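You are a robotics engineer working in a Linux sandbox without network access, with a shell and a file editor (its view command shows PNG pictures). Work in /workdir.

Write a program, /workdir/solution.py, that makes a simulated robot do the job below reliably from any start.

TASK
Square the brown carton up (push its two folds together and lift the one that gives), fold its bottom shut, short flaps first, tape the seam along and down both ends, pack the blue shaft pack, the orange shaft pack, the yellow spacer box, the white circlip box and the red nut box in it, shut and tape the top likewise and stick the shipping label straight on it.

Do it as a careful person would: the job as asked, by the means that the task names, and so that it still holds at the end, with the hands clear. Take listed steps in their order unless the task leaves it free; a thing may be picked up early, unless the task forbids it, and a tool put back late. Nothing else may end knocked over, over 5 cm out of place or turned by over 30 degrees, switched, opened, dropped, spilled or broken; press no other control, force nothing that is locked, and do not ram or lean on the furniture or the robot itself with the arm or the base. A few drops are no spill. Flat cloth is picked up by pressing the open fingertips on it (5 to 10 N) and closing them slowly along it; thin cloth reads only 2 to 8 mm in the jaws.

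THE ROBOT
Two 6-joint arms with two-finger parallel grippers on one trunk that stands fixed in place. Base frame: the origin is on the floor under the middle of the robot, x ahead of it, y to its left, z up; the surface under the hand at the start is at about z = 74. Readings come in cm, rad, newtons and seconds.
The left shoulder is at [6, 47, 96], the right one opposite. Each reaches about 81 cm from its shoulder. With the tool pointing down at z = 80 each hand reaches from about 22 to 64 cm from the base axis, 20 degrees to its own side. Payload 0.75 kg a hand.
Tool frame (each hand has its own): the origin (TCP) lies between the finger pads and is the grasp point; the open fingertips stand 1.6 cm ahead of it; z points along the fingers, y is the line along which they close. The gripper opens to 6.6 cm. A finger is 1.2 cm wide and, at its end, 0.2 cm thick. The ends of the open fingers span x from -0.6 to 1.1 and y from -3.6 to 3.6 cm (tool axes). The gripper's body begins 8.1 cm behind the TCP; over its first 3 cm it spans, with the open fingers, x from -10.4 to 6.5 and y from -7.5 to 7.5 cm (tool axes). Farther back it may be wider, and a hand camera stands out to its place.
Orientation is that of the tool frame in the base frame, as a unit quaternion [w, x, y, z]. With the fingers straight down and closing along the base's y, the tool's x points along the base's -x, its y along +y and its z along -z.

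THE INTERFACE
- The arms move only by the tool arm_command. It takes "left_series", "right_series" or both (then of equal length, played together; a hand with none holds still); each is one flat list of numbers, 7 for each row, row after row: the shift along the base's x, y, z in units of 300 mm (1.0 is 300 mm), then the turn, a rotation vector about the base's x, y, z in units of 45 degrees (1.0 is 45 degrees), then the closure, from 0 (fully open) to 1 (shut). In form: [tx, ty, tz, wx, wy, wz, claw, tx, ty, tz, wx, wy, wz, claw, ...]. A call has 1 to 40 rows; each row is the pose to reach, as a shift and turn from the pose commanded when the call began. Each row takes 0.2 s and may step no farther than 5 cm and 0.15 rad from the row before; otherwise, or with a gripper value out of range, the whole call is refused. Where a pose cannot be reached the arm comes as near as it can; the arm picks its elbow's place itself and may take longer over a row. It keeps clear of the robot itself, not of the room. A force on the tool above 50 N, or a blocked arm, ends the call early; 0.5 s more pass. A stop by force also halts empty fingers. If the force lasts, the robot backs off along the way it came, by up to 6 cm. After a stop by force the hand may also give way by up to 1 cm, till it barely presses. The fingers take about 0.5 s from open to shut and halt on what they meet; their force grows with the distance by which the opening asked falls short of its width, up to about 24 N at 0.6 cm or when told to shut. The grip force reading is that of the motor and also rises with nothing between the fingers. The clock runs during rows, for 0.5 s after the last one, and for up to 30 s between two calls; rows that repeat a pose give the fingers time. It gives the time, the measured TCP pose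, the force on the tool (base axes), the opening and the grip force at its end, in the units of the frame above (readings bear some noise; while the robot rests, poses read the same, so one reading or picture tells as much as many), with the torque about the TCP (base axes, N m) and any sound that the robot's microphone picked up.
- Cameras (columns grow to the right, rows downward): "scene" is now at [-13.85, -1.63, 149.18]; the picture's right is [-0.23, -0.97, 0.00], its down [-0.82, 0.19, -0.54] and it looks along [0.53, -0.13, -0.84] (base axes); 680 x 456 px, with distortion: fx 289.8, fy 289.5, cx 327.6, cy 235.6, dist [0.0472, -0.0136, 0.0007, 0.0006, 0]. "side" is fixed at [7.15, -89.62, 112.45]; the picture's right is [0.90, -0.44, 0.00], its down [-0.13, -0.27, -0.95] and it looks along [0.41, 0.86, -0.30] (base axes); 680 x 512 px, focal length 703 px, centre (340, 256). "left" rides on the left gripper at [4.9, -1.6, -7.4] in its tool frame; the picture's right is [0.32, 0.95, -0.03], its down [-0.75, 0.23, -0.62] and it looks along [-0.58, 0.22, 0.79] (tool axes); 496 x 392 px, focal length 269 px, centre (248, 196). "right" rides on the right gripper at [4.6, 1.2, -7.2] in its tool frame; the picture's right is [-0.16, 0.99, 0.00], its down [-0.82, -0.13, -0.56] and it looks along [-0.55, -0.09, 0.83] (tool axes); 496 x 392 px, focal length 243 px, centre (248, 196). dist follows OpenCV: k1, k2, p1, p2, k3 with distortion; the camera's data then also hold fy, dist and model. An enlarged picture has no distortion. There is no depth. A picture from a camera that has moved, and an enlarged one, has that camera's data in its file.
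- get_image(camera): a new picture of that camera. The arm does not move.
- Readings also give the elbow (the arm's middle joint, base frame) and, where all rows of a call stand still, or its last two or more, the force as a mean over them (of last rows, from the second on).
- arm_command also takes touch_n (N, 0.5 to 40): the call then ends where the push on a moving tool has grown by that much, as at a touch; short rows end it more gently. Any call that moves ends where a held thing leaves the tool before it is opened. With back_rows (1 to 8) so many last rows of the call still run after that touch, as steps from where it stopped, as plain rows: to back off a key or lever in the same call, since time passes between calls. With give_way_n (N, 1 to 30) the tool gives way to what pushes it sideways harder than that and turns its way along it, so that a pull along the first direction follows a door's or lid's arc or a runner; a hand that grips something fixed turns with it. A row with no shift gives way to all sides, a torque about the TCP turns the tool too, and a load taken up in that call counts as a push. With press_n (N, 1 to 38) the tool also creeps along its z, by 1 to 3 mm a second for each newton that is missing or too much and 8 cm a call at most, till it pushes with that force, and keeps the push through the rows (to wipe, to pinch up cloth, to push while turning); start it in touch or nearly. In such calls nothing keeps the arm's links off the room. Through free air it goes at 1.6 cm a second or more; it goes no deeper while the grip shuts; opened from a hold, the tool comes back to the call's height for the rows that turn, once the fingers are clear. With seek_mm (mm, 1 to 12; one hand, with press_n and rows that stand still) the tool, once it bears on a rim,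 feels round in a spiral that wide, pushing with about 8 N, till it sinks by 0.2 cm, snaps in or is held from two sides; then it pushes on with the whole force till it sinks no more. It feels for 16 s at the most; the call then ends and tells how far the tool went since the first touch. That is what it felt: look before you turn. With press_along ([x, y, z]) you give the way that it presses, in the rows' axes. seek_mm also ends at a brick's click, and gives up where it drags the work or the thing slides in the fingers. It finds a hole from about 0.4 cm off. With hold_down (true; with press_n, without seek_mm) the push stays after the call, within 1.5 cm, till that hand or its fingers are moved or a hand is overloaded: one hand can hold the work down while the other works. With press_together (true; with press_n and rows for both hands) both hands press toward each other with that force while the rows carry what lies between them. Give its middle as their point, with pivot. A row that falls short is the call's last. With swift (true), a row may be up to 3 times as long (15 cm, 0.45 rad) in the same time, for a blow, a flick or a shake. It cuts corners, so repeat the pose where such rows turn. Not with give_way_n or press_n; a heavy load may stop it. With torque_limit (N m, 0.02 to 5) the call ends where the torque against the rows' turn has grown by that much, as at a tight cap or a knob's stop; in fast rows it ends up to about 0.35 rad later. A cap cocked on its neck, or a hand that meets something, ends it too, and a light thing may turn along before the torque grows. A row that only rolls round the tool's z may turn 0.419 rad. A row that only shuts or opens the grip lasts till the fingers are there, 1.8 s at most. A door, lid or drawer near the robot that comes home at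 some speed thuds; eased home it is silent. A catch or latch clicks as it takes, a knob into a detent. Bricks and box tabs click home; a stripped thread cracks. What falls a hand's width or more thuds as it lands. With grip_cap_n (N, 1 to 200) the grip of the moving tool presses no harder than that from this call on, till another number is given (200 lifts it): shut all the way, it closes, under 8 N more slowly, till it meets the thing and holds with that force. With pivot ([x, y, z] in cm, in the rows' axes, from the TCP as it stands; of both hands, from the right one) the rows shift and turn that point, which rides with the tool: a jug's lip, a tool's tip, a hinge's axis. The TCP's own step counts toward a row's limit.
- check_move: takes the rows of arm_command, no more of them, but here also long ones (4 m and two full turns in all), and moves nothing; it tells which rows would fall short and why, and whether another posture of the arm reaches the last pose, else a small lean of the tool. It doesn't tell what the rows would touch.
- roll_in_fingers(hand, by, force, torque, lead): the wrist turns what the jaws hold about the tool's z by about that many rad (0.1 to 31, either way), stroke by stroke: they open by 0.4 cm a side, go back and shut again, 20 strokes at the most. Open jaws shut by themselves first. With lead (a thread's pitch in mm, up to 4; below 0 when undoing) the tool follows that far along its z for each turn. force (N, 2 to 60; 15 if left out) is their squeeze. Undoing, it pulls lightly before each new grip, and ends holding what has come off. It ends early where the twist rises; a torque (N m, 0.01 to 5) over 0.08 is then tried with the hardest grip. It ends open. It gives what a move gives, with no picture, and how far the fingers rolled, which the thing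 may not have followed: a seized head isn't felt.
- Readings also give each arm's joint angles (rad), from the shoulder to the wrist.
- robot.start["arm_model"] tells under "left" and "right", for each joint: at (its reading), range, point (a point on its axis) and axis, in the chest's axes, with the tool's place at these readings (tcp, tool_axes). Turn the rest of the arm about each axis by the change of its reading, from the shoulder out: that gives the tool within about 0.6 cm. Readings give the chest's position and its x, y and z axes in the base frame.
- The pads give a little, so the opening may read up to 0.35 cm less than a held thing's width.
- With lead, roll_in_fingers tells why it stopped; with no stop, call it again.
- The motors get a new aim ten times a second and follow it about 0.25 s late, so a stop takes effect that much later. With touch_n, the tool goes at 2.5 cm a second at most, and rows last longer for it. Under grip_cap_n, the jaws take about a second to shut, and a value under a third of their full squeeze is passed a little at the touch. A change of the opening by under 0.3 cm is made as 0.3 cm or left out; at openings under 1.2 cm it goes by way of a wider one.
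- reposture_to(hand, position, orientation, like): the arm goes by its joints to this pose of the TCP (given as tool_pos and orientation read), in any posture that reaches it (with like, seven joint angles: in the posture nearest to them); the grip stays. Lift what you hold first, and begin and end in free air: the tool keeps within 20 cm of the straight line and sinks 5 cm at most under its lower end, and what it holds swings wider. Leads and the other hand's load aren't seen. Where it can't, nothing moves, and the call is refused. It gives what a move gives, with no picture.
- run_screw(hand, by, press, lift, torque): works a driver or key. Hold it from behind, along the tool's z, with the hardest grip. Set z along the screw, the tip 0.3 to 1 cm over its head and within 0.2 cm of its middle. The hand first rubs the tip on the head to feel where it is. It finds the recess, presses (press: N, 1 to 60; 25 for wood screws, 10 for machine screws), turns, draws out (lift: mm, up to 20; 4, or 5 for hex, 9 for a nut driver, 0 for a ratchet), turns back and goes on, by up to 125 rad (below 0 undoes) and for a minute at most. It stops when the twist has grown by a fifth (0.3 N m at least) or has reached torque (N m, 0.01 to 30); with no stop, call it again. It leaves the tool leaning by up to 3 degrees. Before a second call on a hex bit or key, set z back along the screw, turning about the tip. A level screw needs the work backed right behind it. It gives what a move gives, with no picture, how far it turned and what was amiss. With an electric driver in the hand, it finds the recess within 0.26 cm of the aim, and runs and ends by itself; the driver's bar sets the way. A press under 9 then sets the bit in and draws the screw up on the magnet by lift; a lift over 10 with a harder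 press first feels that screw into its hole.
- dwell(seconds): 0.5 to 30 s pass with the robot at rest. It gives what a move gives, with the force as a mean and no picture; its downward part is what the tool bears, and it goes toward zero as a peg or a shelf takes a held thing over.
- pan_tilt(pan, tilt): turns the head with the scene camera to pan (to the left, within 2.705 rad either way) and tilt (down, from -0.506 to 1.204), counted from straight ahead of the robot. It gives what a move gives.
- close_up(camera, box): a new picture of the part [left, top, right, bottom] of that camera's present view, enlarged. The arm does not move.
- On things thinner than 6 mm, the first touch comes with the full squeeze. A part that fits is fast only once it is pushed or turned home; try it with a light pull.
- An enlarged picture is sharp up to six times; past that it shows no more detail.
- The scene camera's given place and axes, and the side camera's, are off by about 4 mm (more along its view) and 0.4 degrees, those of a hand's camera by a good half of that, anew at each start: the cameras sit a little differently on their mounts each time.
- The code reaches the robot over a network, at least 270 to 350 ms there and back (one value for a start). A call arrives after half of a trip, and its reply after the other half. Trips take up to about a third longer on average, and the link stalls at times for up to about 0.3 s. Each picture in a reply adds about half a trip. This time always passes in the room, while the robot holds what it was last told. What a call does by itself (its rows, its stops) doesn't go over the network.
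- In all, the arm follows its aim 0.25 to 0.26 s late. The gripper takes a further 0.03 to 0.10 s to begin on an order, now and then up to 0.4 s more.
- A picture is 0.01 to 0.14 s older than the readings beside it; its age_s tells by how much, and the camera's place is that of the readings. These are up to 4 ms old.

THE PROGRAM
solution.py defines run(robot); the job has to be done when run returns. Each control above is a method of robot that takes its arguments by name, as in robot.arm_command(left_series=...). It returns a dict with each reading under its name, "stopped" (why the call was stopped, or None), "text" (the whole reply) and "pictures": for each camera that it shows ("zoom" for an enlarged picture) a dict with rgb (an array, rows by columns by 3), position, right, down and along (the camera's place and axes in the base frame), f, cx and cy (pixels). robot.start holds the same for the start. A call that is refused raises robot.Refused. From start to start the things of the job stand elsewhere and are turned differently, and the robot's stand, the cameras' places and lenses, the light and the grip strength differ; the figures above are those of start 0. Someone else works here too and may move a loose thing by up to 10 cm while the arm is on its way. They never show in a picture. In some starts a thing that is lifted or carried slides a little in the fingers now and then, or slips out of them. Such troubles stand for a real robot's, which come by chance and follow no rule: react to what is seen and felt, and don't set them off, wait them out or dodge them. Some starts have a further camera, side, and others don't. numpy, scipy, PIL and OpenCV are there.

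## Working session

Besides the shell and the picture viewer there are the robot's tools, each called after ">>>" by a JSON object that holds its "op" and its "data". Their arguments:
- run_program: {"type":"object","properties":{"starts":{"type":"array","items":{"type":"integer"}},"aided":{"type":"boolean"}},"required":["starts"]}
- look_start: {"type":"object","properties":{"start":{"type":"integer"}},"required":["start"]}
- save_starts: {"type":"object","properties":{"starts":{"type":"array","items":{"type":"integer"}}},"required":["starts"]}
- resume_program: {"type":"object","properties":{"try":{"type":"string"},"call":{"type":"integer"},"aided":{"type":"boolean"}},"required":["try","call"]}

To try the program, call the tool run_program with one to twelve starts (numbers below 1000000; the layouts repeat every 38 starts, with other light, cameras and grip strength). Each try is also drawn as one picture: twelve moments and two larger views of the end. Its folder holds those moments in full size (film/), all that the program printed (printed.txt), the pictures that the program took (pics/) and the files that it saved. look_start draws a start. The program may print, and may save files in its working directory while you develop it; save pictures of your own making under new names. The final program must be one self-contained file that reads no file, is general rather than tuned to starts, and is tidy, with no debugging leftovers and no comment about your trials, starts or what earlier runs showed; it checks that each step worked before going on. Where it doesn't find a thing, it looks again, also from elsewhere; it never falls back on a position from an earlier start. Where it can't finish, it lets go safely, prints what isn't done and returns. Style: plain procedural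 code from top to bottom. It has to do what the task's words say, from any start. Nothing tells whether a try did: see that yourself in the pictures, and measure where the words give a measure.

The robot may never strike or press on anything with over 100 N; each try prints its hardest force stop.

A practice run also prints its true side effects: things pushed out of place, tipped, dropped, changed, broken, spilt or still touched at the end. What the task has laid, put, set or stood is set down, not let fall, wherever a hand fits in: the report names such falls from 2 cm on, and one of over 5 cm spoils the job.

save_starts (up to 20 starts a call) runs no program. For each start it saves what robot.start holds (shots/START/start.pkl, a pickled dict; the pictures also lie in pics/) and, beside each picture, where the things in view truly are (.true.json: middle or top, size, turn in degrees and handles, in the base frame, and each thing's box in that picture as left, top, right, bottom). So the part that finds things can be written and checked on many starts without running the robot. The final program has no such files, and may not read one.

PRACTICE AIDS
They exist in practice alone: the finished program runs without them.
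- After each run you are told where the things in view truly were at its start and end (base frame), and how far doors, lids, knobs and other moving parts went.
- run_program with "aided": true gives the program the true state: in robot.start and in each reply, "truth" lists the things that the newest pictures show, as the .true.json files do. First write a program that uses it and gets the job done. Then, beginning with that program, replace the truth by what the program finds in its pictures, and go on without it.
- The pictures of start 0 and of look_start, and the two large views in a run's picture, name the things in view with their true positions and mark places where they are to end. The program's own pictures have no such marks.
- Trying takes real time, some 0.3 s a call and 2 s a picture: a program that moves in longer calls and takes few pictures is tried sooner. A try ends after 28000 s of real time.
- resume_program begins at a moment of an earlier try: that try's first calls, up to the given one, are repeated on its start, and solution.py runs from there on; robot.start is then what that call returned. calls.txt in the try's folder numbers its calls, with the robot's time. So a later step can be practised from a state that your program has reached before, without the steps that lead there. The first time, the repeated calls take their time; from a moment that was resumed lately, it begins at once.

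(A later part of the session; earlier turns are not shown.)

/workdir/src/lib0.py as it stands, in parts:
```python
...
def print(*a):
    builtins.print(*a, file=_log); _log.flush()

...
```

>>> {"op": "run_program", "data": {"starts": [4,66,52,22,1,2,3,5,6,7], "aided": true}}

```text
start 4: the program ran to its end; ended at 545 s after 265 calls; force stops 0; side effects: ct spacers broken; ct circlips broken; ct nuts broken; picture: runs/116_start4/film.png
truly, at the start (base frame, cm): brown carton middle [48.6, -19.8, 75.4], turned -90.0 degrees; blue shaft pack middle [65.5, -36.8, 76.4], turned 90.0 degrees; brown carton inside top [44.1, -19.8, 83.5], turned -90.0 degrees; orange shaft pack middle [64.5, -9.1, 76.4], turned 99.0 degrees; yellow spacer box middle [41.3, 10.6, 76.9], turned 6.0 degrees; white circlip box middle [47.6, 3.0, 76.9], turned 9.0 degrees; red nut box middle [32.8, 11.8, 76.9], turned -74.0 degrees; shipping label middle [61.3, 13.5, 82.5], turned -108.0 degrees; brown carton left bottom flap middle [39.9, -14.3, 76.0], turned to 0.0 degrees (shut 90.0, open 0.0); brown carton front bottom flap middle [39.5, -19.8, 75.4], turned to 0.0 degrees (shut 90.0, open 0.0); brown carton left wall middle [48.6, -14.3, 76.0], turned to 2.0 degrees (shut 90.0, open 0.0); label feeder middle [63.8, 12.7, 78.7], turned -108.0 degrees; brown carton back bottom flap middle [39.4, -35.8, 76.3], turned to 0.0 degrees (shut 90.0, open 0.0); brown carton left top flap middle [57.4, -14.4, 76.0], turned to 0.0 degrees (shut 90.0, open 0.0); brown carton back wall middle [48.5, -35.8, 76.3], turned to 178.0 degrees (shut 90.0, open 0.0); brown carton right bottom flap middle [39.7, -41.3, 75.6], turned to -0.0 degrees (shut 90.0, open 0.0)
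truly, at the end (base frame, cm): brown carton middle [48.6, -19.9, 75.4], turned -90.0 degrees; blue shaft pack middle [65.5, -36.8, 76.4], turned 90.0 degrees; brown carton inside top [44.2, -19.9, 83.5], turned -90.0 degrees; orange shaft pack middle [64.5, -9.1, 76.4], turned 99.0 degrees; yellow spacer box middle [41.2, 10.7, 76.9], turned 6.0 degrees; white circlip box middle [47.5, 3.4, 76.9], turned 9.0 degrees; red nut box middle [33.6, 11.1, 76.9], turned -74.0 degrees; shipping label middle [61.3, 13.5, 82.5], turned -108.0 degrees; brown carton right bottom flap middle [39.7, -41.4, 75.6], turned to -0.0 degrees (shut 90.0, open 0.0)
truly, parts that move: brown carton left bottom flap turns from 90 (shut) to 0 (open) degrees: 0 at the start, 0 to 0 on the way, 0 at the end; brown carton front bottom flap turns from 90 (shut) to 0 (open) degrees: 0 at the start, 0 to 0 on the way, 0 at the end; brown carton left wall turns from 90 (shut) to 0 (open) degrees: 2 at the start, 2 to 2 on the way, 2 at the end; brown carton back bottom flap turns from 90 (shut) to 0 (open) degrees: 0 at the start, 0 to 0 on the way, 0 at the end; brown carton left top flap turns from 90 (shut) to 0 (open) degrees: 0 at the start, 0 to 0 on the way, 0 at the end; brown carton back wall turns from 90 (shut) to 0 (open) degrees: 178 at the start, 178 to 178 on the way, 178 at the end; brown carton right bottom flap turns from 90 (shut) to 0 (open) degrees: -0 at the start, -0 to -0 on the way, -0 at the end; brown carton front top flap turns from 90 (shut) to 0 (open) degrees: 0 at the start, 0 to 0 on the way, -0 at the end

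start 66: the program ran to its end; ended at 534 s after 261 calls; force stops 0; side effects: ct spacers broken; ct circlips broken; ct nuts broken; picture: runs/116_start66/film.png
truly, at the start (base frame, cm): brown carton middle [41.9, 2.9, 74.5], turned -89.0 degrees; blue shaft pack middle [59.0, 10.3, 75.5], turned 95.0 degrees; brown carton inside top [37.5, 2.8, 82.6], turned -89.0 degrees; orange shaft pack middle [62.3, -17.7, 75.5], turned -96.0 degrees; yellow spacer box middle [39.1, 34.8, 75.9], turned 21.0 degrees; white circlip box middle [30.5, 29.1, 75.9], turned 78.0 degrees; red nut box middle [47.6, 24.7, 75.9], turned -15.0 degrees; shipping label middle [50.9, 36.1, 81.6], turned -89.0 degrees; label feeder middle [53.5, 36.1, 77.8], turned -89.0 degrees; brown carton front bottom flap middle [32.8, 2.7, 74.5], turned to 0.0 degrees (shut 90.0, open 0.0); brown carton back bottom flap middle [33.2, -13.3, 75.4], turned to 0.0 degrees (shut 90.0, open 0.0); brown carton left bottom flap middle [33.1, 8.2, 75.1], turned to 0.0 degrees (shut 90.0, open 0.0); brown carton back wall middle [42.3, -13.1, 75.4], turned to 178.0 degrees (shut 90.0, open 0.0); brown carton left wall middle [41.8, 8.4, 75.1], turned to 2.0 degrees (shut 90.0, open 0.0); brown carton right bottom flap middle [33.7, -18.8, 74.7], turned to -0.0 degrees (shut 90.0, open 0.0); brown carton right wall middle [42.4, -18.6, 74.7], turned to 2.0 degrees (shut 90.0, open 0.0)
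truly, at the end (base frame, cm): brown carton middle [42.1, 2.6, 74.5], turned -89.0 degrees; blue shaft pack middle [59.0, 10.3, 75.5], turned 95.0 degrees; brown carton inside top [37.7, 2.6, 82.6], turned -89.0 degrees; orange shaft pack middle [62.3, -17.7, 75.5], turned -96.0 degrees; yellow spacer box middle [39.0, 34.9, 75.9], turned 21.0 degrees; white circlip box middle [30.3, 29.1, 75.9], turned 77.0 degrees; red nut box middle [47.8, 24.7, 75.9], turned -15.0 degrees; shipping label middle [50.9, 36.1, 81.6], turned -89.0 degrees; red tape gun middle [46.3, -40.9, 77.0], turned -41.0 degrees
truly, parts that move: brown carton front bottom flap turns from 90 (shut) to 0 (open) degrees: 0 at the start, 0 to 0 on the way, 0 at the end; brown carton back bottom flap turns from 90 (shut) to 0 (open) degrees: 0 at the start, 0 to 0 on the way, 0 at the end; brown carton left bottom flap turns from 90 (shut) to 0 (open) degrees: 0 at the start, 0 to 0 on the way, 0 at the end; brown carton back wall turns from 90 (shut) to 0 (open) degrees: 178 at the start, 178 to 178 on the way, 178 at the end; brown carton left wall turns from 90 (shut) to 0 (open) degrees: 2 at the start, 2 to 2 on the way, 2 at the end; brown carton right bottom flap turns from 90 (shut) to 0 (open) degrees: -0 at the start, -0 to -0 on the way, -0 at the end; brown carton right wall turns from 90 (shut) to 0 (open) degrees: 2 at the start, 2 to 2 on the way, 2 at the end; brown carton front top flap turns from 90 (shut) to 0 (open) degrees: 0 at the start, 0 to 0 on the way, 0 at the end

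start 52: the program ran to its end; ended at 578 s after 283 calls; force stops 0; side effects: none; picture: runs/116_start52/film.png
truly, at the start (base frame, cm): brown carton middle [45.3, -5.0, 73.4], turned -94.0 degrees; blue shaft pack middle [61.6, 8.1, 74.4], turned -77.0 degrees; brown carton inside top [40.8, -4.7, 81.6], turned -94.0 degrees; orange shaft pack middle [65.4, -22.2, 74.4], turned -82.0 degrees; yellow spacer box middle [42.4, 28.3, 75.0], turned -28.0 degrees; white circlip box middle [39.8, 38.7, 75.0], turned -16.0 degrees; red nut box middle [29.1, 29.7, 75.0], turned 133.0 degrees; shipping label middle [63.6, 29.4, 80.5], turned -68.0 degrees; brown carton front bottom flap middle [36.1, -4.4, 73.4], turned to 0.0 degrees (shut 90.0, open 0.0); brown carton back bottom flap middle [35.1, -20.3, 74.3], turned to 0.0 degrees (shut 90.0, open 0.0); brown carton left bottom flap middle [36.9, 1.1, 74.1], turned to 0.0 degrees (shut 90.0, open 0.0); brown carton back wall middle [44.2, -20.9, 74.3], turned to 178.0 degrees (shut 90.0, open 0.0); brown carton left wall middle [45.6, 0.5, 74.1], turned to 2.0 degrees (shut 90.0, open 0.0); brown carton right bottom flap middle [35.2, -25.9, 73.7], turned to -0.0 degrees (shut 90.0, open 0.0); brown carton right wall middle [43.9, -26.5, 73.7], turned to 2.0 degrees (shut 90.0, open 0.0); brown carton front top flap middle [54.4, -5.6, 73.4], turned to 0.0 degrees (shut 90.0, open 0.0)
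truly, at the end (base frame, cm): brown carton middle [45.5, -5.5, 73.4], turned -94.0 degrees; blue shaft pack middle [61.6, 8.1, 74.4], turned -77.0 degrees; brown carton inside top [41.0, -5.2, 81.6], turned -94.0 degrees; orange shaft pack middle [65.4, -22.2, 74.4], turned -82.0 degrees; yellow spacer box middle [42.0, 28.2, 75.0], turned -28.0 degrees; white circlip box middle [39.7, 38.6, 75.0], turned -16.0 degrees; red nut box middle [28.7, 29.7, 75.0], turned 133.0 degrees; shipping label middle [63.6, 29.4, 80.5], turned -68.0 degrees
truly, parts that move: brown carton front bottom flap turns from 90 (shut) to 0 (open) degrees: 0 at the start, 0 to 0 on the way, 0 at the end; brown carton back bottom flap turns from 90 (shut) to 0 (open) degrees: 0 at the start, 0 to 0 on the way, 0 at the end; brown carton left bottom flap turns from 90 (shut) to 0 (open) degrees: 0 at the start, 0 to 0 on the way, 0 at the end; brown carton back wall turns from 90 (shut) to 0 (open) degrees: 178 at the start, 178 to 178 on the way, 178 at the end; brown carton left wall turns from 90 (shut) to 0 (open) degrees: 2 at the start, 2 to 2 on the way, 2 at the end; brown carton right bottom flap turns from 90 (shut) to 0 (open) degrees: -0 at the start, -0 to -0 on the way, -0 at the end; brown carton right wall turns from 90 (shut) to 0 (open) degrees: 2 at the start, 2 to 2 on the way, 2 at the end; brown carton front top flap turns from 90 (shut) to 0 (open) degrees: 0 at the start, 0 to 0 on the way, 0 at the end

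start 22: the program ran to its end; ended at 509 s after 249 calls; force stops 0; side effects: none; picture: runs/116_start22/film.png
truly, at the start (base frame, cm): brown carton middle [47.5, -6.9, 75.3], turned -87.0 degrees; blue shaft pack middle [65.2, -20.6, 76.4], turned 86.0 degrees; brown carton inside top [43.1, -7.2, 83.5], turned -87.0 degrees; orange shaft pack middle [60.6, 10.5, 76.4], turned -60.0 degrees; yellow spacer box middle [36.1, 25.3, 76.8], turned -159.0 degrees; white circlip box middle [31.7, 15.5, 76.8], turned -173.0 degrees; red nut box middle [46.3, 31.1, 76.8], turned -108.0 degrees; shipping label middle [58.1, 30.3, 82.5], turned -80.0 degrees; label feeder middle [60.6, 30.7, 78.7], turned -80.0 degrees; brown carton left bottom flap middle [38.5, -1.9, 76.0], turned to 0.0 degrees (shut 90.0, open 0.0); brown carton front bottom flap middle [38.4, -7.4, 75.3], turned to 0.0 degrees (shut 90.0, open 0.0); brown carton left wall middle [47.2, -1.4, 76.0], turned to 2.0 degrees (shut 90.0, open 0.0); brown carton left top flap middle [55.9, -0.9, 76.0], turned to 0.0 degrees (shut 90.0, open 0.0); brown carton back bottom flap middle [39.3, -23.4, 76.3], turned to 0.0 degrees (shut 90.0, open 0.0); brown carton back wall middle [48.4, -22.9, 76.3], turned to 178.0 degrees (shut 90.0, open 0.0); brown carton front top flap middle [56.6, -6.4, 75.3], turned to 0.0 degrees (shut 90.0, open 0.0)
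truly, at the end (base frame, cm): blue shaft pack middle [65.2, -20.6, 76.4], turned 86.0 degrees; brown carton inside top [43.1, -7.2, 83.5], turned -87.0 degrees; orange shaft pack middle [60.6, 10.5, 76.4], turned -60.0 degrees; yellow spacer box middle [36.0, 25.5, 76.8], turned -159.0 degrees; white circlip box middle [31.5, 15.8, 76.8], turned -173.0 degrees; red nut box middle [45.8, 31.0, 76.8], turned -108.0 degrees; shipping label middle [58.1, 30.3, 82.5], turned -80.0 degrees
truly, parts that move: brown carton left bottom flap turns from 90 (shut) to 0 (open) degrees: 0 at the start, 0 to 0 on the way, 0 at the end; brown carton front bottom flap turns from 90 (shut) to 0 (open) degrees: 0 at the start, 0 to 0 on the way, 0 at the end; brown carton left wall turns from 90 (shut) to 0 (open) degrees: 2 at the start, 2 to 2 on the way, 2 at the end; brown carton left top flap turns from 90 (shut) to 0 (open) degrees: 0 at the start, 0 to 0 on the way, 0 at the end; brown carton back bottom flap turns from 90 (shut) to 0 (open) degrees: 0 at the start, 0 to 0 on the way, 0 at the end; brown carton back wall turns from 90 (shut) to 0 (open) degrees: 178 at the start, 178 to 178 on the way, 178 at the end; brown carton front top flap turns from 90 (shut) to 0 (open) degrees: 0 at the start, 0 to 0 on the way, 0 at the end; brown carton right bottom flap turns from 90 (shut) to 0 (open) degrees: -0 at the start, -0 to -0 on the way, -0 at the end

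start 1: the program ran to its end; ended at 498 s after 250 calls; force stops 0; side effects: none; picture: runs/116_start1/film.png
truly, at the start (base frame, cm): brown carton middle [45.8, -4.9, 74.0], turned -81.0 degrees; blue shaft pack middle [68.4, -23.3, 75.0], turned -75.0 degrees; brown carton inside top [41.4, -5.6, 82.2], turned -81.0 degrees; orange shaft pack middle [62.5, 7.2, 75.0], turned -80.0 degrees; yellow spacer box middle [38.8, 33.4, 75.5], turned -100.0 degrees; white circlip box middle [30.9, 21.8, 75.5], turned -109.0 degrees; red nut box middle [41.2, 18.1, 75.5], turned -128.0 degrees; shipping label middle [50.2, 29.2, 81.2], turned -81.0 degrees; label feeder middle [52.7, 29.6, 77.4], turned -81.0 degrees; brown carton left bottom flap middle [36.3, -0.8, 74.7], turned to 0.0 degrees (shut 90.0, open 0.0); brown carton front bottom flap middle [36.8, -6.3, 74.0], turned to 0.0 degrees (shut 90.0, open 0.0); brown carton back bottom flap middle [39.3, -22.1, 75.0], turned to 0.0 degrees (shut 90.0, open 0.0); brown carton left wall middle [44.9, 0.6, 74.7], turned to 2.0 degrees (shut 90.0, open 0.0); brown carton back wall middle [48.3, -20.7, 75.0], turned to 178.0 degrees (shut 90.0, open 0.0); brown carton right bottom flap middle [40.6, -27.5, 74.3], turned to -0.0 degrees (shut 90.0, open 0.0); brown carton left top flap middle [53.6, 1.9, 74.7], turned to 0.0 degrees (shut 90.0, open 0.0)
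truly, at the end (base frame, cm): brown carton middle [46.1, -5.2, 74.0], turned -81.0 degrees; blue shaft pack middle [68.4, -23.3, 75.0], turned -75.0 degrees; brown carton inside top [41.7, -5.9, 82.2], turned -81.0 degrees; orange shaft pack middle [62.5, 7.2, 75.0], turned -80.0 degrees; yellow spacer box middle [38.6, 33.3, 75.5], turned -100.0 degrees; white circlip box middle [30.6, 22.0, 75.5], turned -109.0 degrees; red nut box middle [40.9, 18.4, 75.5], turned -128.0 degrees; shipping label middle [50.2, 29.2, 81.2], turned -81.0 degrees
truly, parts that move: brown carton left bottom flap turns from 90 (shut) to 0 (open) degrees: 0 at the start, 0 to 0 on the way, 0 at the end; brown carton front bottom flap turns from 90 (shut) to 0 (open) degrees: 0 at the start, 0 to 0 on the way, 0 at the end; brown carton back bottom flap turns from 90 (shut) to 0 (open) degrees: 0 at the start, 0 to 0 on the way, 0 at the end; brown carton left wall turns from 90 (shut) to 0 (open) degrees: 2 at the start, 2 to 2 on the way, 2 at the end; brown carton back wall turns from 90 (shut) to 0 (open) degrees: 178 at the start, 178 to 178 on the way, 178 at the end; brown carton right bottom flap turns from 90 (shut) to 0 (open) degrees: -0 at the start, -0 to -0 on the way, -0 at the end; brown carton left top flap turns from 90 (shut) to 0 (open) degrees: 0 at the start, 0 to 0 on the way, 0 at the end; brown carton front top flap turns from 90 (shut) to 0 (open) degrees: 0 at the start, 0 to 0 on the way, 0 at the end

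start 2: the program ran to its end; ended at 528 s after 248 calls; force stops 0; side effects: ct spacers broken; ct circlips broken; ct nuts broken; picture: runs/116_start2/film.png
truly, at the start (base frame, cm): brown carton middle [39.2, -3.6, 73.5], turned -78.0 degrees; blue shaft pack middle [64.4, 8.8, 74.5], turned -94.0 degrees; brown carton inside top [34.9, -4.5, 81.7], turned -78.0 degrees; orange shaft pack middle [62.0, -21.5, 74.5], turned -94.0 degrees; yellow spacer box middle [35.0, 24.2, 75.1], turned -111.0 degrees; white circlip box middle [44.2, 35.8, 75.1], turned 123.0 degrees; red nut box middle [46.3, 18.8, 75.2], turned 29.0 degrees; shipping label middle [60.5, 33.8, 80.7], turned -114.0 degrees; brown carton front bottom flap middle [30.3, -5.5, 73.5], turned to 0.0 degrees (shut 90.0, open 0.0); brown carton left bottom flap middle [29.5, 0.0, 74.2], turned to 0.0 degrees (shut 90.0, open 0.0); brown carton left wall middle [38.1, 1.8, 74.2], turned to 2.0 degrees (shut 90.0, open 0.0); brown carton back bottom flap middle [33.6, -21.1, 74.5], turned to 0.0 degrees (shut 90.0, open 0.0); brown carton left top flap middle [46.6, 3.6, 74.2], turned to 0.0 degrees (shut 90.0, open 0.0); brown carton back wall middle [42.6, -19.2, 74.5], turned to 178.0 degrees (shut 90.0, open 0.0); brown carton front top flap middle [48.1, -1.7, 73.5], turned to 0.0 degrees (shut 90.0, open 0.0); label feeder middle [62.9, 32.7, 76.9], turned -114.0 degrees
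truly, at the end (base frame, cm): brown carton middle [39.2, -3.6, 73.5], turned -78.0 degrees; blue shaft pack middle [64.4, 8.8, 74.5], turned -94.0 degrees; brown carton inside top [34.9, -4.5, 81.7], turned -78.0 degrees; orange shaft pack middle [62.0, -21.5, 74.5], turned -94.0 degrees; yellow spacer box middle [34.8, 24.4, 75.1], turned -112.0 degrees; white circlip box middle [44.2, 35.8, 75.1], turned 123.0 degrees; red nut box middle [46.1, 19.0, 75.1], turned 29.0 degrees; shipping label middle [60.5, 33.8, 80.7], turned -114.0 degrees
truly, parts that move: brown carton front bottom flap turns from 90 (shut) to 0 (open) degrees: 0 at the start, 0 to 0 on the way, 0 at the end; brown carton left bottom flap turns from 90 (shut) to 0 (open) degrees: 0 at the start, 0 to 0 on the way, 0 at the end; brown carton left wall turns from 90 (shut) to 0 (open) degrees: 2 at the start, 2 to 2 on the way, 2 at the end; brown carton back bottom flap turns from 90 (shut) to 0 (open) degrees: 0 at the start, 0 to 0 on the way, 0 at the end; brown carton left top flap turns from 90 (shut) to 0 (open) degrees: 0 at the start, 0 to 0 on the way, 0 at the end; brown carton back wall turns from 90 (shut) to 0 (open) degrees: 178 at the start, 178 to 178 on the way, 178 at the end; brown carton front top flap turns from 90 (shut) to 0 (open) degrees: 0 at the start, 0 to 0 on the way, 0 at the end; brown carton back top flap turns from 90 (shut) to 0 (open) degrees: 0 at the start, 0 to 0 on the way, 0 at the end

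start 3: the program ran to its end; ended at 513 s after 262 calls; force stops 0; side effects: ct circlips broken; picture: runs/116_start3/film.png
truly, at the start (base frame, cm): brown carton middle [44.3, -4.4, 75.3], turned -93.0 degrees; blue shaft pack middle [66.6, -18.9, 76.3], turned 105.0 degrees; brown carton inside top [39.9, -4.1, 83.4], turned -93.0 degrees; orange shaft pack middle [64.2, 7.1, 76.3], turned 109.0 degrees; yellow spacer box middle [43.3, 18.3, 76.8], turned 49.0 degrees; white circlip box middle [54.3, 20.8, 76.8], turned -101.0 degrees; red nut box middle [32.0, 27.3, 76.8], turned -105.0 degrees; shipping label middle [67.1, 27.7, 82.4], turned -81.0 degrees; brown carton front bottom flap middle [35.2, -3.9, 75.3], turned to 0.0 degrees (shut 90.0, open 0.0); brown carton left bottom flap middle [35.8, 1.6, 75.9], turned to 0.0 degrees (shut 90.0, open 0.0); brown carton back bottom flap middle [34.4, -19.9, 76.2], turned to 0.0 degrees (shut 90.0, open 0.0); brown carton left wall middle [44.6, 1.1, 75.9], turned to 2.0 degrees (shut 90.0, open 0.0); label feeder middle [69.6, 28.1, 78.6], turned -81.0 degrees; brown carton left top flap middle [53.3, 0.7, 75.9], turned to 0.0 degrees (shut 90.0, open 0.0); brown carton back wall middle [43.6, -20.3, 76.2], turned to 178.0 degrees (shut 90.0, open 0.0); brown carton right bottom flap middle [34.6, -25.4, 75.5], turned to -0.0 degrees (shut 90.0, open 0.0)
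truly, at the end (base frame, cm): blue shaft pack middle [66.6, -18.9, 76.3], turned 105.0 degrees; brown carton inside top [39.9, -4.1, 83.4], turned -93.0 degrees; orange shaft pack middle [64.2, 7.1, 76.3], turned 109.0 degrees; yellow spacer box middle [43.0, 18.7, 76.8], turned 49.0 degrees; white circlip box middle [54.0, 20.9, 76.8], turned -101.0 degrees; red nut box middle [31.7, 27.4, 76.8], turned -105.0 degrees; shipping label middle [67.1, 27.7, 82.4], turned -81.0 degrees
truly, parts that move: brown carton front bottom flap turns from 90 (shut) to 0 (open) degrees: 0 at the start, 0 to 0 on the way, 0 at the end; brown carton left bottom flap turns from 90 (shut) to 0 (open) degrees: 0 at the start, 0 to 0 on the way, 0 at the end; brown carton back bottom flap turns from 90 (shut) to 0 (open) degrees: 0 at the start, 0 to 0 on the way, 0 at the end; brown carton left wall turns from 90 (shut) to 0 (open) degrees: 2 at the start, 2 to 2 on the way, 2 at the end; brown carton left top flap turns from 90 (shut) to 0 (open) degrees: 0 at the start, 0 to 0 on the way, 0 at the end; brown carton back wall turns from 90 (shut) to 0 (open) degrees: 178 at the start, 178 to 178 on the way, 178 at the end; brown carton right bottom flap turns from 90 (shut) to 0 (open) degrees: -0 at the start, -0 to -0 on the way, -0 at the end; brown carton right wall turns from 90 (shut) to 0 (open) degrees: 2 at the start, 2 to 2 on the way, 2 at the end

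start 5: the program ran to its end; ended at 538 s after 261 calls; force stops 0; side effects: none; picture: runs/116_start5/film.png
truly, at the start (base frame, cm): blue shaft pack middle [67.6, -13.6, 74.4], turned -75.0 degrees; brown carton inside top [39.2, 0.7, 81.6], turned -77.0 degrees; orange shaft pack middle [61.4, 11.9, 74.4], turned -75.0 degrees; yellow spacer box middle [25.7, 23.5, 74.9], turned -79.0 degrees; white circlip box middle [37.3, 21.7, 74.9], turned 106.0 degrees; red nut box middle [48.7, 23.3, 74.9], turned -151.0 degrees; shipping label middle [45.3, 36.1, 80.5], turned -77.0 degrees; brown carton front bottom flap middle [34.6, -0.4, 73.4], turned to 0.0 degrees (shut 90.0, open 0.0); brown carton back bottom flap middle [38.4, -16.0, 74.3], turned to 0.0 degrees (shut 90.0, open 0.0); label feeder middle [47.8, 36.7, 76.8], turned -77.0 degrees; brown carton left bottom flap middle [33.7, 5.0, 74.1], turned to 0.0 degrees (shut 90.0, open 0.0); brown carton back wall middle [47.2, -13.8, 74.3], turned to 178.0 degrees (shut 90.0, open 0.0); brown carton right bottom flap middle [40.0, -21.2, 73.7], turned to -0.0 degrees (shut 90.0, open 0.0); brown carton left wall middle [42.2, 7.1, 74.1], turned to 2.0 degrees (shut 90.0, open 0.0); brown carton right wall middle [48.5, -19.2, 73.7], turned to 2.0 degrees (shut 90.0, open 0.0); brown carton front top flap middle [52.4, 3.8, 73.4], turned to 0.0 degrees (shut 90.0, open 0.0)
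truly, at the end (base frame, cm): brown carton middle [43.8, 1.4, 73.4], turned -76.0 degrees; blue shaft pack middle [67.6, -13.6, 74.4], turned -75.0 degrees; brown carton inside top [39.5, 0.4, 81.6], turned -76.0 degrees; orange shaft pack middle [61.4, 11.9, 74.4], turned -75.0 degrees; yellow spacer box middle [26.0, 23.8, 74.9], turned -79.0 degrees; white circlip box middle [36.5, 21.7, 74.9], turned 106.0 degrees; red nut box middle [48.5, 23.5, 74.9], turned -151.0 degrees; shipping label middle [45.3, 36.1, 80.5], turned -77.0 degrees
truly, parts that move: brown carton front bottom flap turns from 90 (shut) to 0 (open) degrees: 0 at the start, 0 to 0 on the way, 0 at the end; brown carton back bottom flap turns from 90 (shut) to 0 (open) degrees: 0 at the start, 0 to 0 on the way, 0 at the end; brown carton left bottom flap turns from 90 (shut) to 0 (open) degrees: 0 at the start, 0 to 0.4 on the way, 0.4 at the end; brown carton back wall turns from 90 (shut) to 0 (open) degrees: 178 at the start, 178 to 178 on the way, 178 at the end; brown carton right bottom flap turns from 90 (shut) to 0 (open) degrees: -0 at the start, -0 to -0 on the way, -0 at the end; brown carton left wall turns from 90 (shut) to 0 (open) degrees: 2 at the start, 2 to 2 on the way, 2 at the end; brown carton right wall turns from 90 (shut) to 0 (open) degrees: 2 at the start, 2 to 2 on the way, 2 at the end; brown carton front top flap turns from 90 (shut) to 0 (open) degrees: 0 at the start, 0 to 0 on the way, 0 at the end

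start 6: the program ran to its end; ended at 522 s after 259 calls; force stops 0; side effects: ct circlips broken; picture: runs/116_start6/film.png
truly, at the start (base frame, cm): brown carton middle [35.9, -2.7, 74.3], turned -94.0 degrees; blue shaft pack middle [57.8, -25.1, 75.3], turned -98.0 degrees; brown carton inside top [31.5, -2.4, 82.5], turned -94.0 degrees; orange shaft pack middle [67.7, 14.0, 75.3], turned 170.0 degrees; yellow spacer box middle [52.2, 26.2, 75.8], turned 72.0 degrees; white circlip box middle [33.4, 34.5, 75.8], turned -105.0 degrees; red nut box middle [48.3, 16.9, 75.8], turned -128.0 degrees; shipping label middle [64.1, 26.7, 81.4], turned -105.0 degrees; brown carton back wall middle [34.9, -18.6, 75.3], turned to 178.0 degrees (shut 90.0, open 0.0); brown carton front bottom flap middle [26.8, -2.1, 74.3], turned to 0.0 degrees (shut 90.0, open 0.0); brown carton left wall middle [36.2, 2.8, 75.0], turned to 2.0 degrees (shut 90.0, open 0.0); brown carton back bottom flap middle [25.8, -18.1, 75.3], turned to 0.0 degrees (shut 90.0, open 0.0); brown carton front top flap middle [45.0, -3.2, 74.3], turned to 0.0 degrees (shut 90.0, open 0.0); brown carton left bottom flap middle [27.5, 3.4, 75.0], turned to 0.0 degrees (shut 90.0, open 0.0); brown carton back top flap middle [44.0, -19.2, 75.3], turned to 0.0 degrees (shut 90.0, open 0.0); brown carton left top flap middle [45.0, 2.3, 75.0], turned to 0.0 degrees (shut 90.0, open 0.0)
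truly, at the end (base frame, cm): brown carton middle [35.9, -2.7, 74.3], turned -94.0 degrees; blue shaft pack middle [57.8, -25.1, 75.3], turned -98.0 degrees; brown carton inside top [31.5, -2.4, 82.5], turned -94.0 degrees; orange shaft pack middle [67.7, 14.0, 75.3], turned 170.0 degrees; yellow spacer box middle [52.1, 26.2, 75.8], turned 72.0 degrees; white circlip box middle [33.1, 34.5, 75.8], turned -105.0 degrees; red nut box middle [47.9, 17.2, 75.8], turned -128.0 degrees; shipping label middle [64.1, 26.7, 81.4], turned -105.0 degrees; red tape gun middle [38.8, -47.8, 76.8], turned -12.0 degrees
truly, parts that move: brown carton back wall turns from 90 (shut) to 0 (open) degrees: 178 at the start, 178 to 178 on the way, 178 at the end; brown carton front bottom flap turns from 90 (shut) to 0 (open) degrees: 0 at the start, 0 to 0 on the way, 0 at the end; brown carton left wall turns from 90 (shut) to 0 (open) degrees: 2 at the start, 2 to 2 on the way, 2 at the end; brown carton back bottom flap turns from 90 (shut) to 0 (open) degrees: 0 at the start, 0 to 0 on the way, 0 at the end; brown carton front top flap turns from 90 (shut) to 0 (open) degrees: 0 at the start, 0 to 0 on the way, 0 at the end; brown carton left bottom flap turns from 90 (shut) to 0 (open) degrees: 0 at the start, 0 to 0 on the way, 0 at the end; brown carton back top flap turns from 90 (shut) to 0 (open) degrees: 0 at the start, 0 to 0 on the way, 0 at the end; brown carton left top flap turns from 90 (shut) to 0 (open) degrees: 0 at the start, 0 to 0 on the way, 0 at the end

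start 7: the program ran to its end; ended at 667 s after 342 calls; force stops 0; side effects: ct circlips broken; picture: runs/116_start7/film.png
truly, at the start (base frame, cm): brown carton middle [42.6, -2.1, 75.2], turned -80.0 degrees; blue shaft pack middle [63.1, 11.5, 76.3], turned -101.0 degrees; brown carton inside top [38.2, -2.8, 83.4], turned -80.0 degrees; orange shaft pack middle [60.9, -18.2, 76.3], turned -83.0 degrees; yellow spacer box middle [34.7, 27.1, 76.8], turned -33.0 degrees; white circlip box middle [43.4, 21.6, 76.8], turned 72.0 degrees; red nut box middle [38.6, 35.6, 76.8], turned -74.0 degrees; shipping label middle [55.6, 32.4, 82.4], turned -58.0 degrees; brown carton front bottom flap middle [33.6, -3.6, 75.2], turned to 0.0 degrees (shut 90.0, open 0.0); brown carton left bottom flap middle [33.1, 1.9, 75.9], turned to 0.0 degrees (shut 90.0, open 0.0); label feeder middle [57.8, 33.7, 78.6], turned -58.0 degrees; brown carton back bottom flap middle [36.3, -19.4, 76.2], turned to 0.0 degrees (shut 90.0, open 0.0); brown carton left wall middle [41.7, 3.4, 75.9], turned to 2.0 degrees (shut 90.0, open 0.0); brown carton back wall middle [45.3, -17.8, 76.2], turned to 178.0 degrees (shut 90.0, open 0.0); brown carton right bottom flap middle [37.7, -24.7, 75.5], turned to -0.0 degrees (shut 90.0, open 0.0); brown carton right wall middle [46.3, -23.3, 75.5], turned to 2.0 degrees (shut 90.0, open 0.0)
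truly, at the end (base frame, cm): blue shaft pack middle [63.1, 11.5, 76.3], turned -101.0 degrees; brown carton inside top [38.2, -2.8, 83.4], turned -80.0 degrees; orange shaft pack middle [60.9, -18.2, 76.3], turned -83.0 degrees; yellow spacer box middle [34.5, 27.6, 76.8], turned -31.0 degrees; white circlip box middle [50.4, 21.5, 76.8], turned 66.0 degrees; red nut box middle [38.2, 35.7, 76.8], turned -75.0 degrees; shipping label middle [55.6, 32.4, 82.4], turned -58.0 degrees; red tape gun middle [44.5, -44.9, 77.8], turned -22.0 degrees
truly, parts that move: brown carton front bottom flap turns from 90 (shut) to 0 (open) degrees: 0 at the start, 0 to 0 on the way, 0 at the end; brown carton left bottom flap turns from 90 (shut) to 0 (open) degrees: 0 at the start, 0 to 0 on the way, 0 at the end; brown carton back bottom flap turns from 90 (shut) to 0 (open) degrees: 0 at the start, 0 to 0 on the way, 0 at the end; brown carton left wall turns from 90 (shut) to 0 (open) degrees: 2 at the start, 2 to 2 on the way, 2 at the end; brown carton back wall turns from 90 (shut) to 0 (open) degrees: 178 at the start, 178 to 178 on the way, 178 at the end; brown carton right bottom flap turns from 90 (shut) to 0 (open) degrees: -0 at the start, -0 to -0 on the way, -0 at the end; brown carton right wall turns from 90 (shut) to 0 (open) degrees: 2 at the start, 2 to 2 on the way, 2 at the end; brown carton front top flap turns from 90 (shut) to 0 (open) degrees: 0 at the start, 0 to 0 on the way, 0 at the end
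```

```bash
cd /workdir && for s in 4 66 52 22 1 2 3 5 6 7; do echo == $s; grep -E ' (SQ|skip|T|CRASH) ' runs/116_start$s/log.txt | sed 's/\.00//g' | cut -c1-200; done
```

```text
== 4
171 SQ white (-16 0) W [2.58 1.37] 2.40 ((1 0.30) (2 2.10)) (4.49 4.22 3.83 3.39 3.03 2.63 2.18) 28.50
211 SQ yellow (0 0) W [2.04 1.53] 2 ((1 0.30) (2 1.80)) (4.62 4.60 4.25 4 3.71 3.35 2.44) 29.30
262 SQ red (8 7) W [1.09 1.59] 1.30 ((1 0.30) (2 0.40) (3 0.60) (4 1.20)) (4.75 4.72 4.65 4.42 4.22 3.87 2.96) 28.90
== 66
168 SQ white (0 0) W [1.95 2.93] 2.50 ((1 1.40)) (5.13 5.05 4.78 4.41 4.21 3.80 2.84) 29.10
201 SQ yellow (0 0) W [4.59 4.1 ] 3.50 ((1 1.30)) (5.16 5.13 5.10 5.10 5.10 5.08 4.61) 27.60
258 SQ red (56 7) W [2.16 1.99] 3.20 ((1 0.40) (2 0.60) (3 0.50) (4 0.50) (5 0.50)) (5.34 5.31 5.28 5.25 5.22 5.05 4) 28.50
== 52
168 SQ white (0 0) W [1.4  1.27] 2.80 ((1 1.20)) (5.14 5.14 5.11 5.11 5.11 5.07 5.07) 24.40
224 SQ yellow (0 0) W [4.36 5.08] 6 ((1 0.10) (2 0.10) (3 0.10) (4 0.10) (5 0.10)) (5.14 5.14 5.14 5.14 5.14 5.11 5.11) 24.80
280 SQ red (0 0) W [5.75 5.75] 5 ((1 0.10) (2 0.10) (3 0.10) (4 0.10) (5 0.10)) (5.14 5.14 5.14 5.14 5.14 5.11 5.11) 25
== 22
167 SQ white (0 0) W [1.42 2.13] 3.30 ((1 1.60)) (4.82 4.80 4.79 4.79 4.77 4.75 4.56) 26.60
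207 SQ yellow (0 0) W [4.2  3.67] 4.20 ((1 1) (2 1.20)) (4.84 4.83 4.82 4.82 4.80 4.79 4.75) 31.10
246 SQ red (-16 0) W [2.79 3.64] 5.30 ((1 0.40) (2 1.20)) (4.84 4.83 4.82 4.82 4.80 4.79 4.75) 31.70
== 1
165 SQ white (0 0) W [0.71 0.95] 0.70 ((1 1.60)) (5.04 5.01 4.98 4.98 4.98 4.95 4.89) 31.50
209 SQ yellow (-24 0) W [1.68 1.8 ] 3 ((1 0.10) (2 0.50) (3 1.40)) (5.04 5.04 5.01 5.01 5.01 5.01 4.95) 31.40
247 SQ red (0 0) W [2.29 1.72] 3.10 ((1 0.20) (2 1.40)) (5.04 5.04 5.01 5.01 5.01 4.98 4.95) 31.40
== 2
167 SQ white (0 0) W [ 0.55 -0.74] -0.50 ((1 1.70)) (4.58 4.52 4.39 4.12 3.78 3.78 3.06) 28.30
205 SQ yellow (0 0) W [4.42 3.56] 5.20 ((1 0.30) (2 1.60)) (4.60 4.60 4.58 4.54 4.52 4.52 4.01) 23.20
244 SQ red (0 0) W [2.43 3.71] 3.40 ((1 0.40) (2 1.40)) (4.64 4.62 4.60 4.56 4.43 4.43 3.67) 23.80
== 3
165 SQ white (0 0) W [2.4  2.09] 2.40 ((1 1.40)) (5.07 5.03 5.03 5 4.96 4.96 4.39) 28.10
209 SQ yellow (0 0) W [4.72 4.3 ] 3.30 ((1 0.10) (2 0.10) (3 1.20)) (5.07 5.07 5.07 5.03 5.03 5.03 5) 30
259 SQ red (0 0) W [5.26 4.97] 5.90 ((1 0.10) (2 0.10) (3 0.10) (4 1.40)) (5.07 5.07 5.07 5.03 5.03 5.03 4.96) 29.60
== 5
170 SQ white (0 0) W [2.26 1.51] 3.20 ((1 1.30)) (5.37 5.35 5.32 5.32 5.29 5.29 5.24) 31.40
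226 SQ yellow (0 -7) W [1.98 6.62] 4.20 ((1 0) (2 0.10) (3 0.10) (4 0.20) (5 0.40)) (5.54 5.54 5.51 5.51 5.51 5.48 5.45) 31.30
258 SQ red (0 0) W [2.55 3.57] 3.80 ((1 1.40)) (5.37 5.37 5.35 5.35 5.35 5.32 5.29) 31.50
== 6
168 SQ white (0 0) W [1.88 1.03] 0.60 ((1 1.50)) (4.75 4.72 4.70 4.67 4.67 4.67 4.21) 27.40
200 SQ yellow (-24 0) W [3.56 4.52] 2.30 ((1 1.20)) (4.78 4.75 4.75 4.75 4.72 4.70 4.67) 31.60
256 SQ red (0 0) W [3.63 3.63] 4.60 ((1 0.90) (2 1.10) (3 1.10) (4 1.10) (5 1.20)) (4.75 4.75 4.72 4.72 4.72 4.70 4.67) 31.80
== 7
170 T the white circlip box was moved
227 SQ white (0 0) W [2.16 2.73] 2.50 ((1 0.30) (2 0.30) (3 0.40) (4 1.50)) (4.91 4.90 4.87 4.87 4.86 4.84 4.47) 28.60
283 SQ yellow (-24 7) W [5.37 2.56] 2.90 ((1 0.20) (2 0.20) (3 0.20) (4 0.30) (5 0.30)) (5.14 5.11 5.10 5.10 5.07 5.05 5) 31.30
339 SQ red (0 0) W [5.51 6.02] 4.60 ((1 0.20) (2 0.20) (3 0.20) (4 0.20) (5 0.20)) (4.93 4.93 4.91 4.91 4.89 4.89 4.84) 31.30
```

```bash
cd /workdir && grep -n -E 'grasp\(|take\(|SQUEEZES|close_on\(|come_around\(|check_unmoved\(|"weights"' prog/*.py | grep -v '^prog/dev'; grep -h -B4 -E '^[0-9]+ down ' runs/1[01]*/log.txt | grep -E 'in hand|down' | paste - - | sed -E 's/.* in hand (\w+) \w+ (\w+).* dp \[ *([-0-9.]+) +([-0-9.]+) +([-0-9.]+) *\].*/\2 \5/' | sort -k1,1 -k2,2n | awk '{a[$1]=a[$1]" "$2} END{for(k in a) print k, a[k]}' | cut -c1-1200
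```

```text
prog/a_core.py:603:                  "upper flaps": OPEN, "lower flaps": OPEN, "weights": dict(LIKELY_WEIGHTS)})
prog/i_take.py:7:SQUEEZES = {**dict.fromkeys(PACKS, 20), **dict.fromkeys(BOXES, 7), GUN: 200}
prog/i_take.py:10:def check_unmoved(hand, name):
prog/i_take.py:20:def come_around(hand, name, route):
prog/i_take.py:24:        check_unmoved(hand, name)
prog/i_take.py:49:    arms[hand].update({"holds": name, "grip": ((tip - middle) @ axes, axes.T @ fingers), "load": balls, "weight": world["weights"][name],
prog/i_take.py:54:def close_on(hand, name):
prog/i_take.py:58:    set_jaws(0, [hand], SQUEEZES[name])
prog/i_take.py:69:def grasp(hand, name, route):
prog/i_take.py:71:    come_around(hand, name, lambda: route() + [(route()[-1][0] + 5 * Z, *route()[-1][1:])])
prog/i_take.py:73:    close_on(hand, name)
prog/i_take.py:76:def take(hand, name, route):
prog/i_take.py:78:    grasp(hand, name, route)
prog/i_take.py:82:        world["weights"][name] += 0.8 + np.clip(strength_to_spare(hand, *pose_now(hand), arms[hand]["weight"]) / 7, 0, 0.8 if name in PACKS else 2)
prog/j_tape.py:48:            return take("right", GUN, functools.partial(route_to_gun, *best_grip()[1]))
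prog/j_tape.py:76:            grasp("right", GUN, functools.partial(route_to_gun, *grip))
prog/l_pack.py:48:    return max(world["weights"][name], 4.3)
prog/l_pack.py:207:    come_around(hand, name, lambda: drawing_route(name, draws[0], grip))
prog/l_pack.py:210:    set_jaws(0, [hand], SQUEEZES[name])
prog/l_pack.py:214:    move(step=0.4, hold=1, push={hand: world["weights"][name] / 2 * Z}, **{hand: [(*route[4][:2], 0)]})
prog/l_pack.py:257:    come_around(hand, name, lambda: raking_route(name, *way))
prog/l_pack.py:303:        if (gap_to(stages[-1][0], [world["table top"]]) < -4 and likely_grips(hand, name, stages[-1], [squared], 0, world["weights"][name])
prog/l_pack.py:313:    grasp(hand, name, lambda: route_around(things[name], grip))
prog/l_pack.py:330:    take(hand, name, lambda: route_around(things[name], grip))
prog/l_pack.py:407:    take(hand, name, lambda: route_around(things[name], grip))
prog/m_label.py:72:    check_unmoved("left", LABEL)
pack  -0.23
388  down
395  down
399  down
407  down
408  down
412  down down
417  down
418  down down
419  down
420  down
422  down
427  down
429  down
431  down
432  down
433  down
435  down
436  down
438  down
439  down down
440  down
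441  down down
443  down
445  down
446  down
449  down
450  down down down
453  down down
454  down down down
456  down down
457  down
458  down
459  down down down
460  down down
462  down down
463  down
466  down
467  down down
468  down
469  down down
470  down
475  down
476  down
477  down
479  down
480  down
481  down down
482  down down
485  down
486  down
487  down down down
488  down down
490  down down down
491  down down down
492  down
494  down
495  down down
497  down
498  down down down
500  down down
501  down
502  down down
504  down down
505  down down
507  down
508  down down
509  down down down down
511  down down
512  down down down
513  down down
514  down
515  down
516  down down
519  down down
521  down down down down
522  down
523  down
524  down down
525  down down
526  down down down
529  down down
530  down down
531  down
532  down
533  down down down
536  down down down
537  down
539  down
540  down down
542  down
544  down
545  down down
546  down
547  down down down
548  down
550  down
553  down down
554  down
557  down
558  down down
560  down
561  down down down
563  down
567  down down
568  down down
571  down
574  down
575  down
576  down
577  down down
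578  down
581  down
587  down
589  down
590  down
592  down
597  down down
599  down down down down
602  down
609  down
611  down
613  down
616  down
618  down
620  down down
621  down
630  down
632  down
638  down
641  down
642  down
653  down
663  down
```

```bash
cd /workdir && python3 - <<'EOF'
import glob,re,numpy as np
D={'box':[],'pack':[]}
for f in glob.glob('runs/1[01]*/log.txt'):
    k=None
    for l in open(f):
        m=re.match(r'\d+ plan \w+ \w+ (box|pack)',l)
        if m: k=m.group(1)
        m=re.match(r'\d+ down . p .*? dp \[(.*?)\]',l)
        if m and k: D[k].append(float(m.group(1).split()[2]))
for k in D: print(k,len(D[k]),np.percentile(D[k],[5,50,95]),sorted(D[k])[-6:])
EOF
sed -n 1,100p prog/j_tape.py
```

```text
box 116 [-0.4125 -0.15    0.09  ] [0.09, 0.1, 0.2, 0.32, 0.35, 1.19]
pack 83 [-0.46  -0.16   0.248] [0.23, 0.25, 0.27, 0.43, 0.6, 0.7]
# ------------------------------------------------------------------ taping

# The roller's way over the carton, as rows of u, height and the gun's slant.
UP_RIGHT_END = [(17.5, 0.8, -55), (14.7, 0.5, -55), (14.7, 3, -57), (14.7, 5.4, -58)]
OVER_EDGE = [(16, 6.5, -55), (15, 7.8, -40), (12.2, 7.5, -15)]
TO_MIDDLE = [(12.2, 7.5, -15), (12, 6.15, -15), (0, 6.15, -15)]
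FROM_MIDDLE = [(0.5, 7.2, -10), (0.5, 6.15, -10), (-8, 6.15, 0), (-13.3, 6.15, 15)]
ROUND_EDGE = [(-14.5, 7, 30), (-16, 6.3, 45), (-15.8, 4.6, 56)]
DOWN_LEFT_END = [(-15.8, 4.6, 56), (-14.7, 4.4, 57), (-14.7, 2.2, 60), (-14.7, 0, 63)]
CUT_OFF = [(-15.4, 0, 35), (-20, 1, 35), (-20, 6, 20), (-19, 12, 0)]
BESIDE_GUN = (GUN, "table", "left")
TAB_HEIGHTS = (3.8, 1.4)   # where the tape has to show on the ends


def gun_on_carton(along_seam, height, slant):
    """The gun's middle and axes with its roller in the plane of the seam."""
    middle, axes, _ = things[CARTON]
    gun_axes = axes @ turn(Y, 90 - slant) @ turn(X, 90)
    return middle + axes @ [along_seam, 0, height] - gun_axes @ GUN_ROLLER, gun_axes


def taping_route(rows):
    """The right hand's poses for rows of the roller's way; with less slant where the arm would not reach."""
    def route(way, height, slant):
        return [holding_at("right", gun_on_carton(way, height, slant))]

    return [route(*most_room("right", [(way, height, share * slant) for share in np.linspace(1, 0.6, 11)], route, (*solids, *HANDS, "table"), 0.7)[1])[0]
            for way, height, slant in rows]


def route_to_gun(slant, swivel=0, frame=None):
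    """Poses that lead to the gun's handle, just behind the roll."""
    fingers = turn(Z, swivel) @ tool(lean(X, slant), x=X)
    return [in_frame(frame or things[GUN], GUN_GRIP + (slant - GUN_SLANT) / 35 * X + up * Z, fingers, 5.5) for up in (10, 3, 0)]


def take_gun():
    """Takes the gun without disturbing the left hand, even if that needs more than one try."""
    def best_grip():
        return most_room("right", itertools.product(GUN_SLANTS[:3], GUN_SWIVELS), route_to_gun, BESIDE_GUN, 0.9)

    for _ in range(3):
        try:
            find(GUN)
            note("roomiest", "gun", *best_grip())  # dev
            if best_grip()[0] < 0:
                slide_gun([GUN_SLANT])
            return take("right", GUN, functools.partial(route_to_gun, *best_grip()[1]))
        except Trouble as trouble:
            note("RETRY", str(trouble))  # dev
            print(f"Trouble in taking the gun: {trouble}.")
            free_hand("right")
    raise Trouble("the gun cannot be taken")


def slide_gun(slants):
    """Slides the gun to the place nearest its own where it can be gripped at one of these slants while the carton is at the taping place."""
    def handy(place, enough):
        return (min(gap_to_others(GUN, block) for block in gun_blocks(*place[:2])) > enough - 0.9
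                and most_room("right", zip(slants), lambda slant: route_to_gun(slant, 0, place), BESIDE_GUN, enough)[0] >= enough)

    middle, axes, half = world.setdefault("gun's place", find(GUN))
    shifts = sorted((length([x, y, yaw / 10]), x, y, yaw) for x in range(-6, 15) for y in range(-6, 7) for yaw in (0, 9, -9, 18, -18))
    for size, x, y, yaw in shifts:
        goal = middle + [x, y, 0], turn(Z, yaw) @ axes, half
        with carton_imagined(carton_blocks(*standing_frame(*world["taping place"]), SHUT, world["lower flaps"])):
            if not handy(goal, min(1.2 + size, 1.8)):
                continue
        note("slide gun", x, y, yaw, shift_between(goal, things[GUN]))  # dev
        if shift_between(goal, things[GUN]) < 0.5:
            return
        room, grip = most_room("right", itertools.product(GUN_SLANTS, GUN_SWIVELS),
                               lambda *grip: route_to_gun(*grip) + route_to_gun(*grip, goal)[::-1], BESIDE_GUN)
        note("roomiest", "slide", room, grip)  # dev
        if room > 0:
            grasp("right", GUN, functools.partial(route_to_gun, *grip))
            move(step=0.6, swing=2, hold=1, right=[holding_at("right", goal)])
            leave("right", goal)
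            return park("right")


def put_gun_back():
    (middle, axes, _), own = find(GUN), world["gun's place"]
    if length(middle - own[0]) > 3.5 or np.degrees(angle_between(axes, own[1])) > 22:
        slide_gun(GUN_SLANTS)


def beside_seam(up):
    """The pose in which one pad of the left hand holds the carton down at its far edge, out of the gun's way."""
    fingers = tool(lean(heading(-35), 58), x=-Z) @ turn(Z, -40)
    return on_carton([-4, 6.8, CARTON_HALF[2] + 0.3 + up] + FULL_OPENING / 2 * fingers[:, 1], fingers, FULL_OPENING)


def roll_on(rows, push):
    """Rolls through the rows, and presses from the second on.

    Where the arm goes farther than the carton lets the roller, the gun has tilted in the jaws; the arm then follows up.
    """
    move(step=0.8, swing=4, right=taping_route(rows[:1]))
    for row in rows[1:-1]:
```

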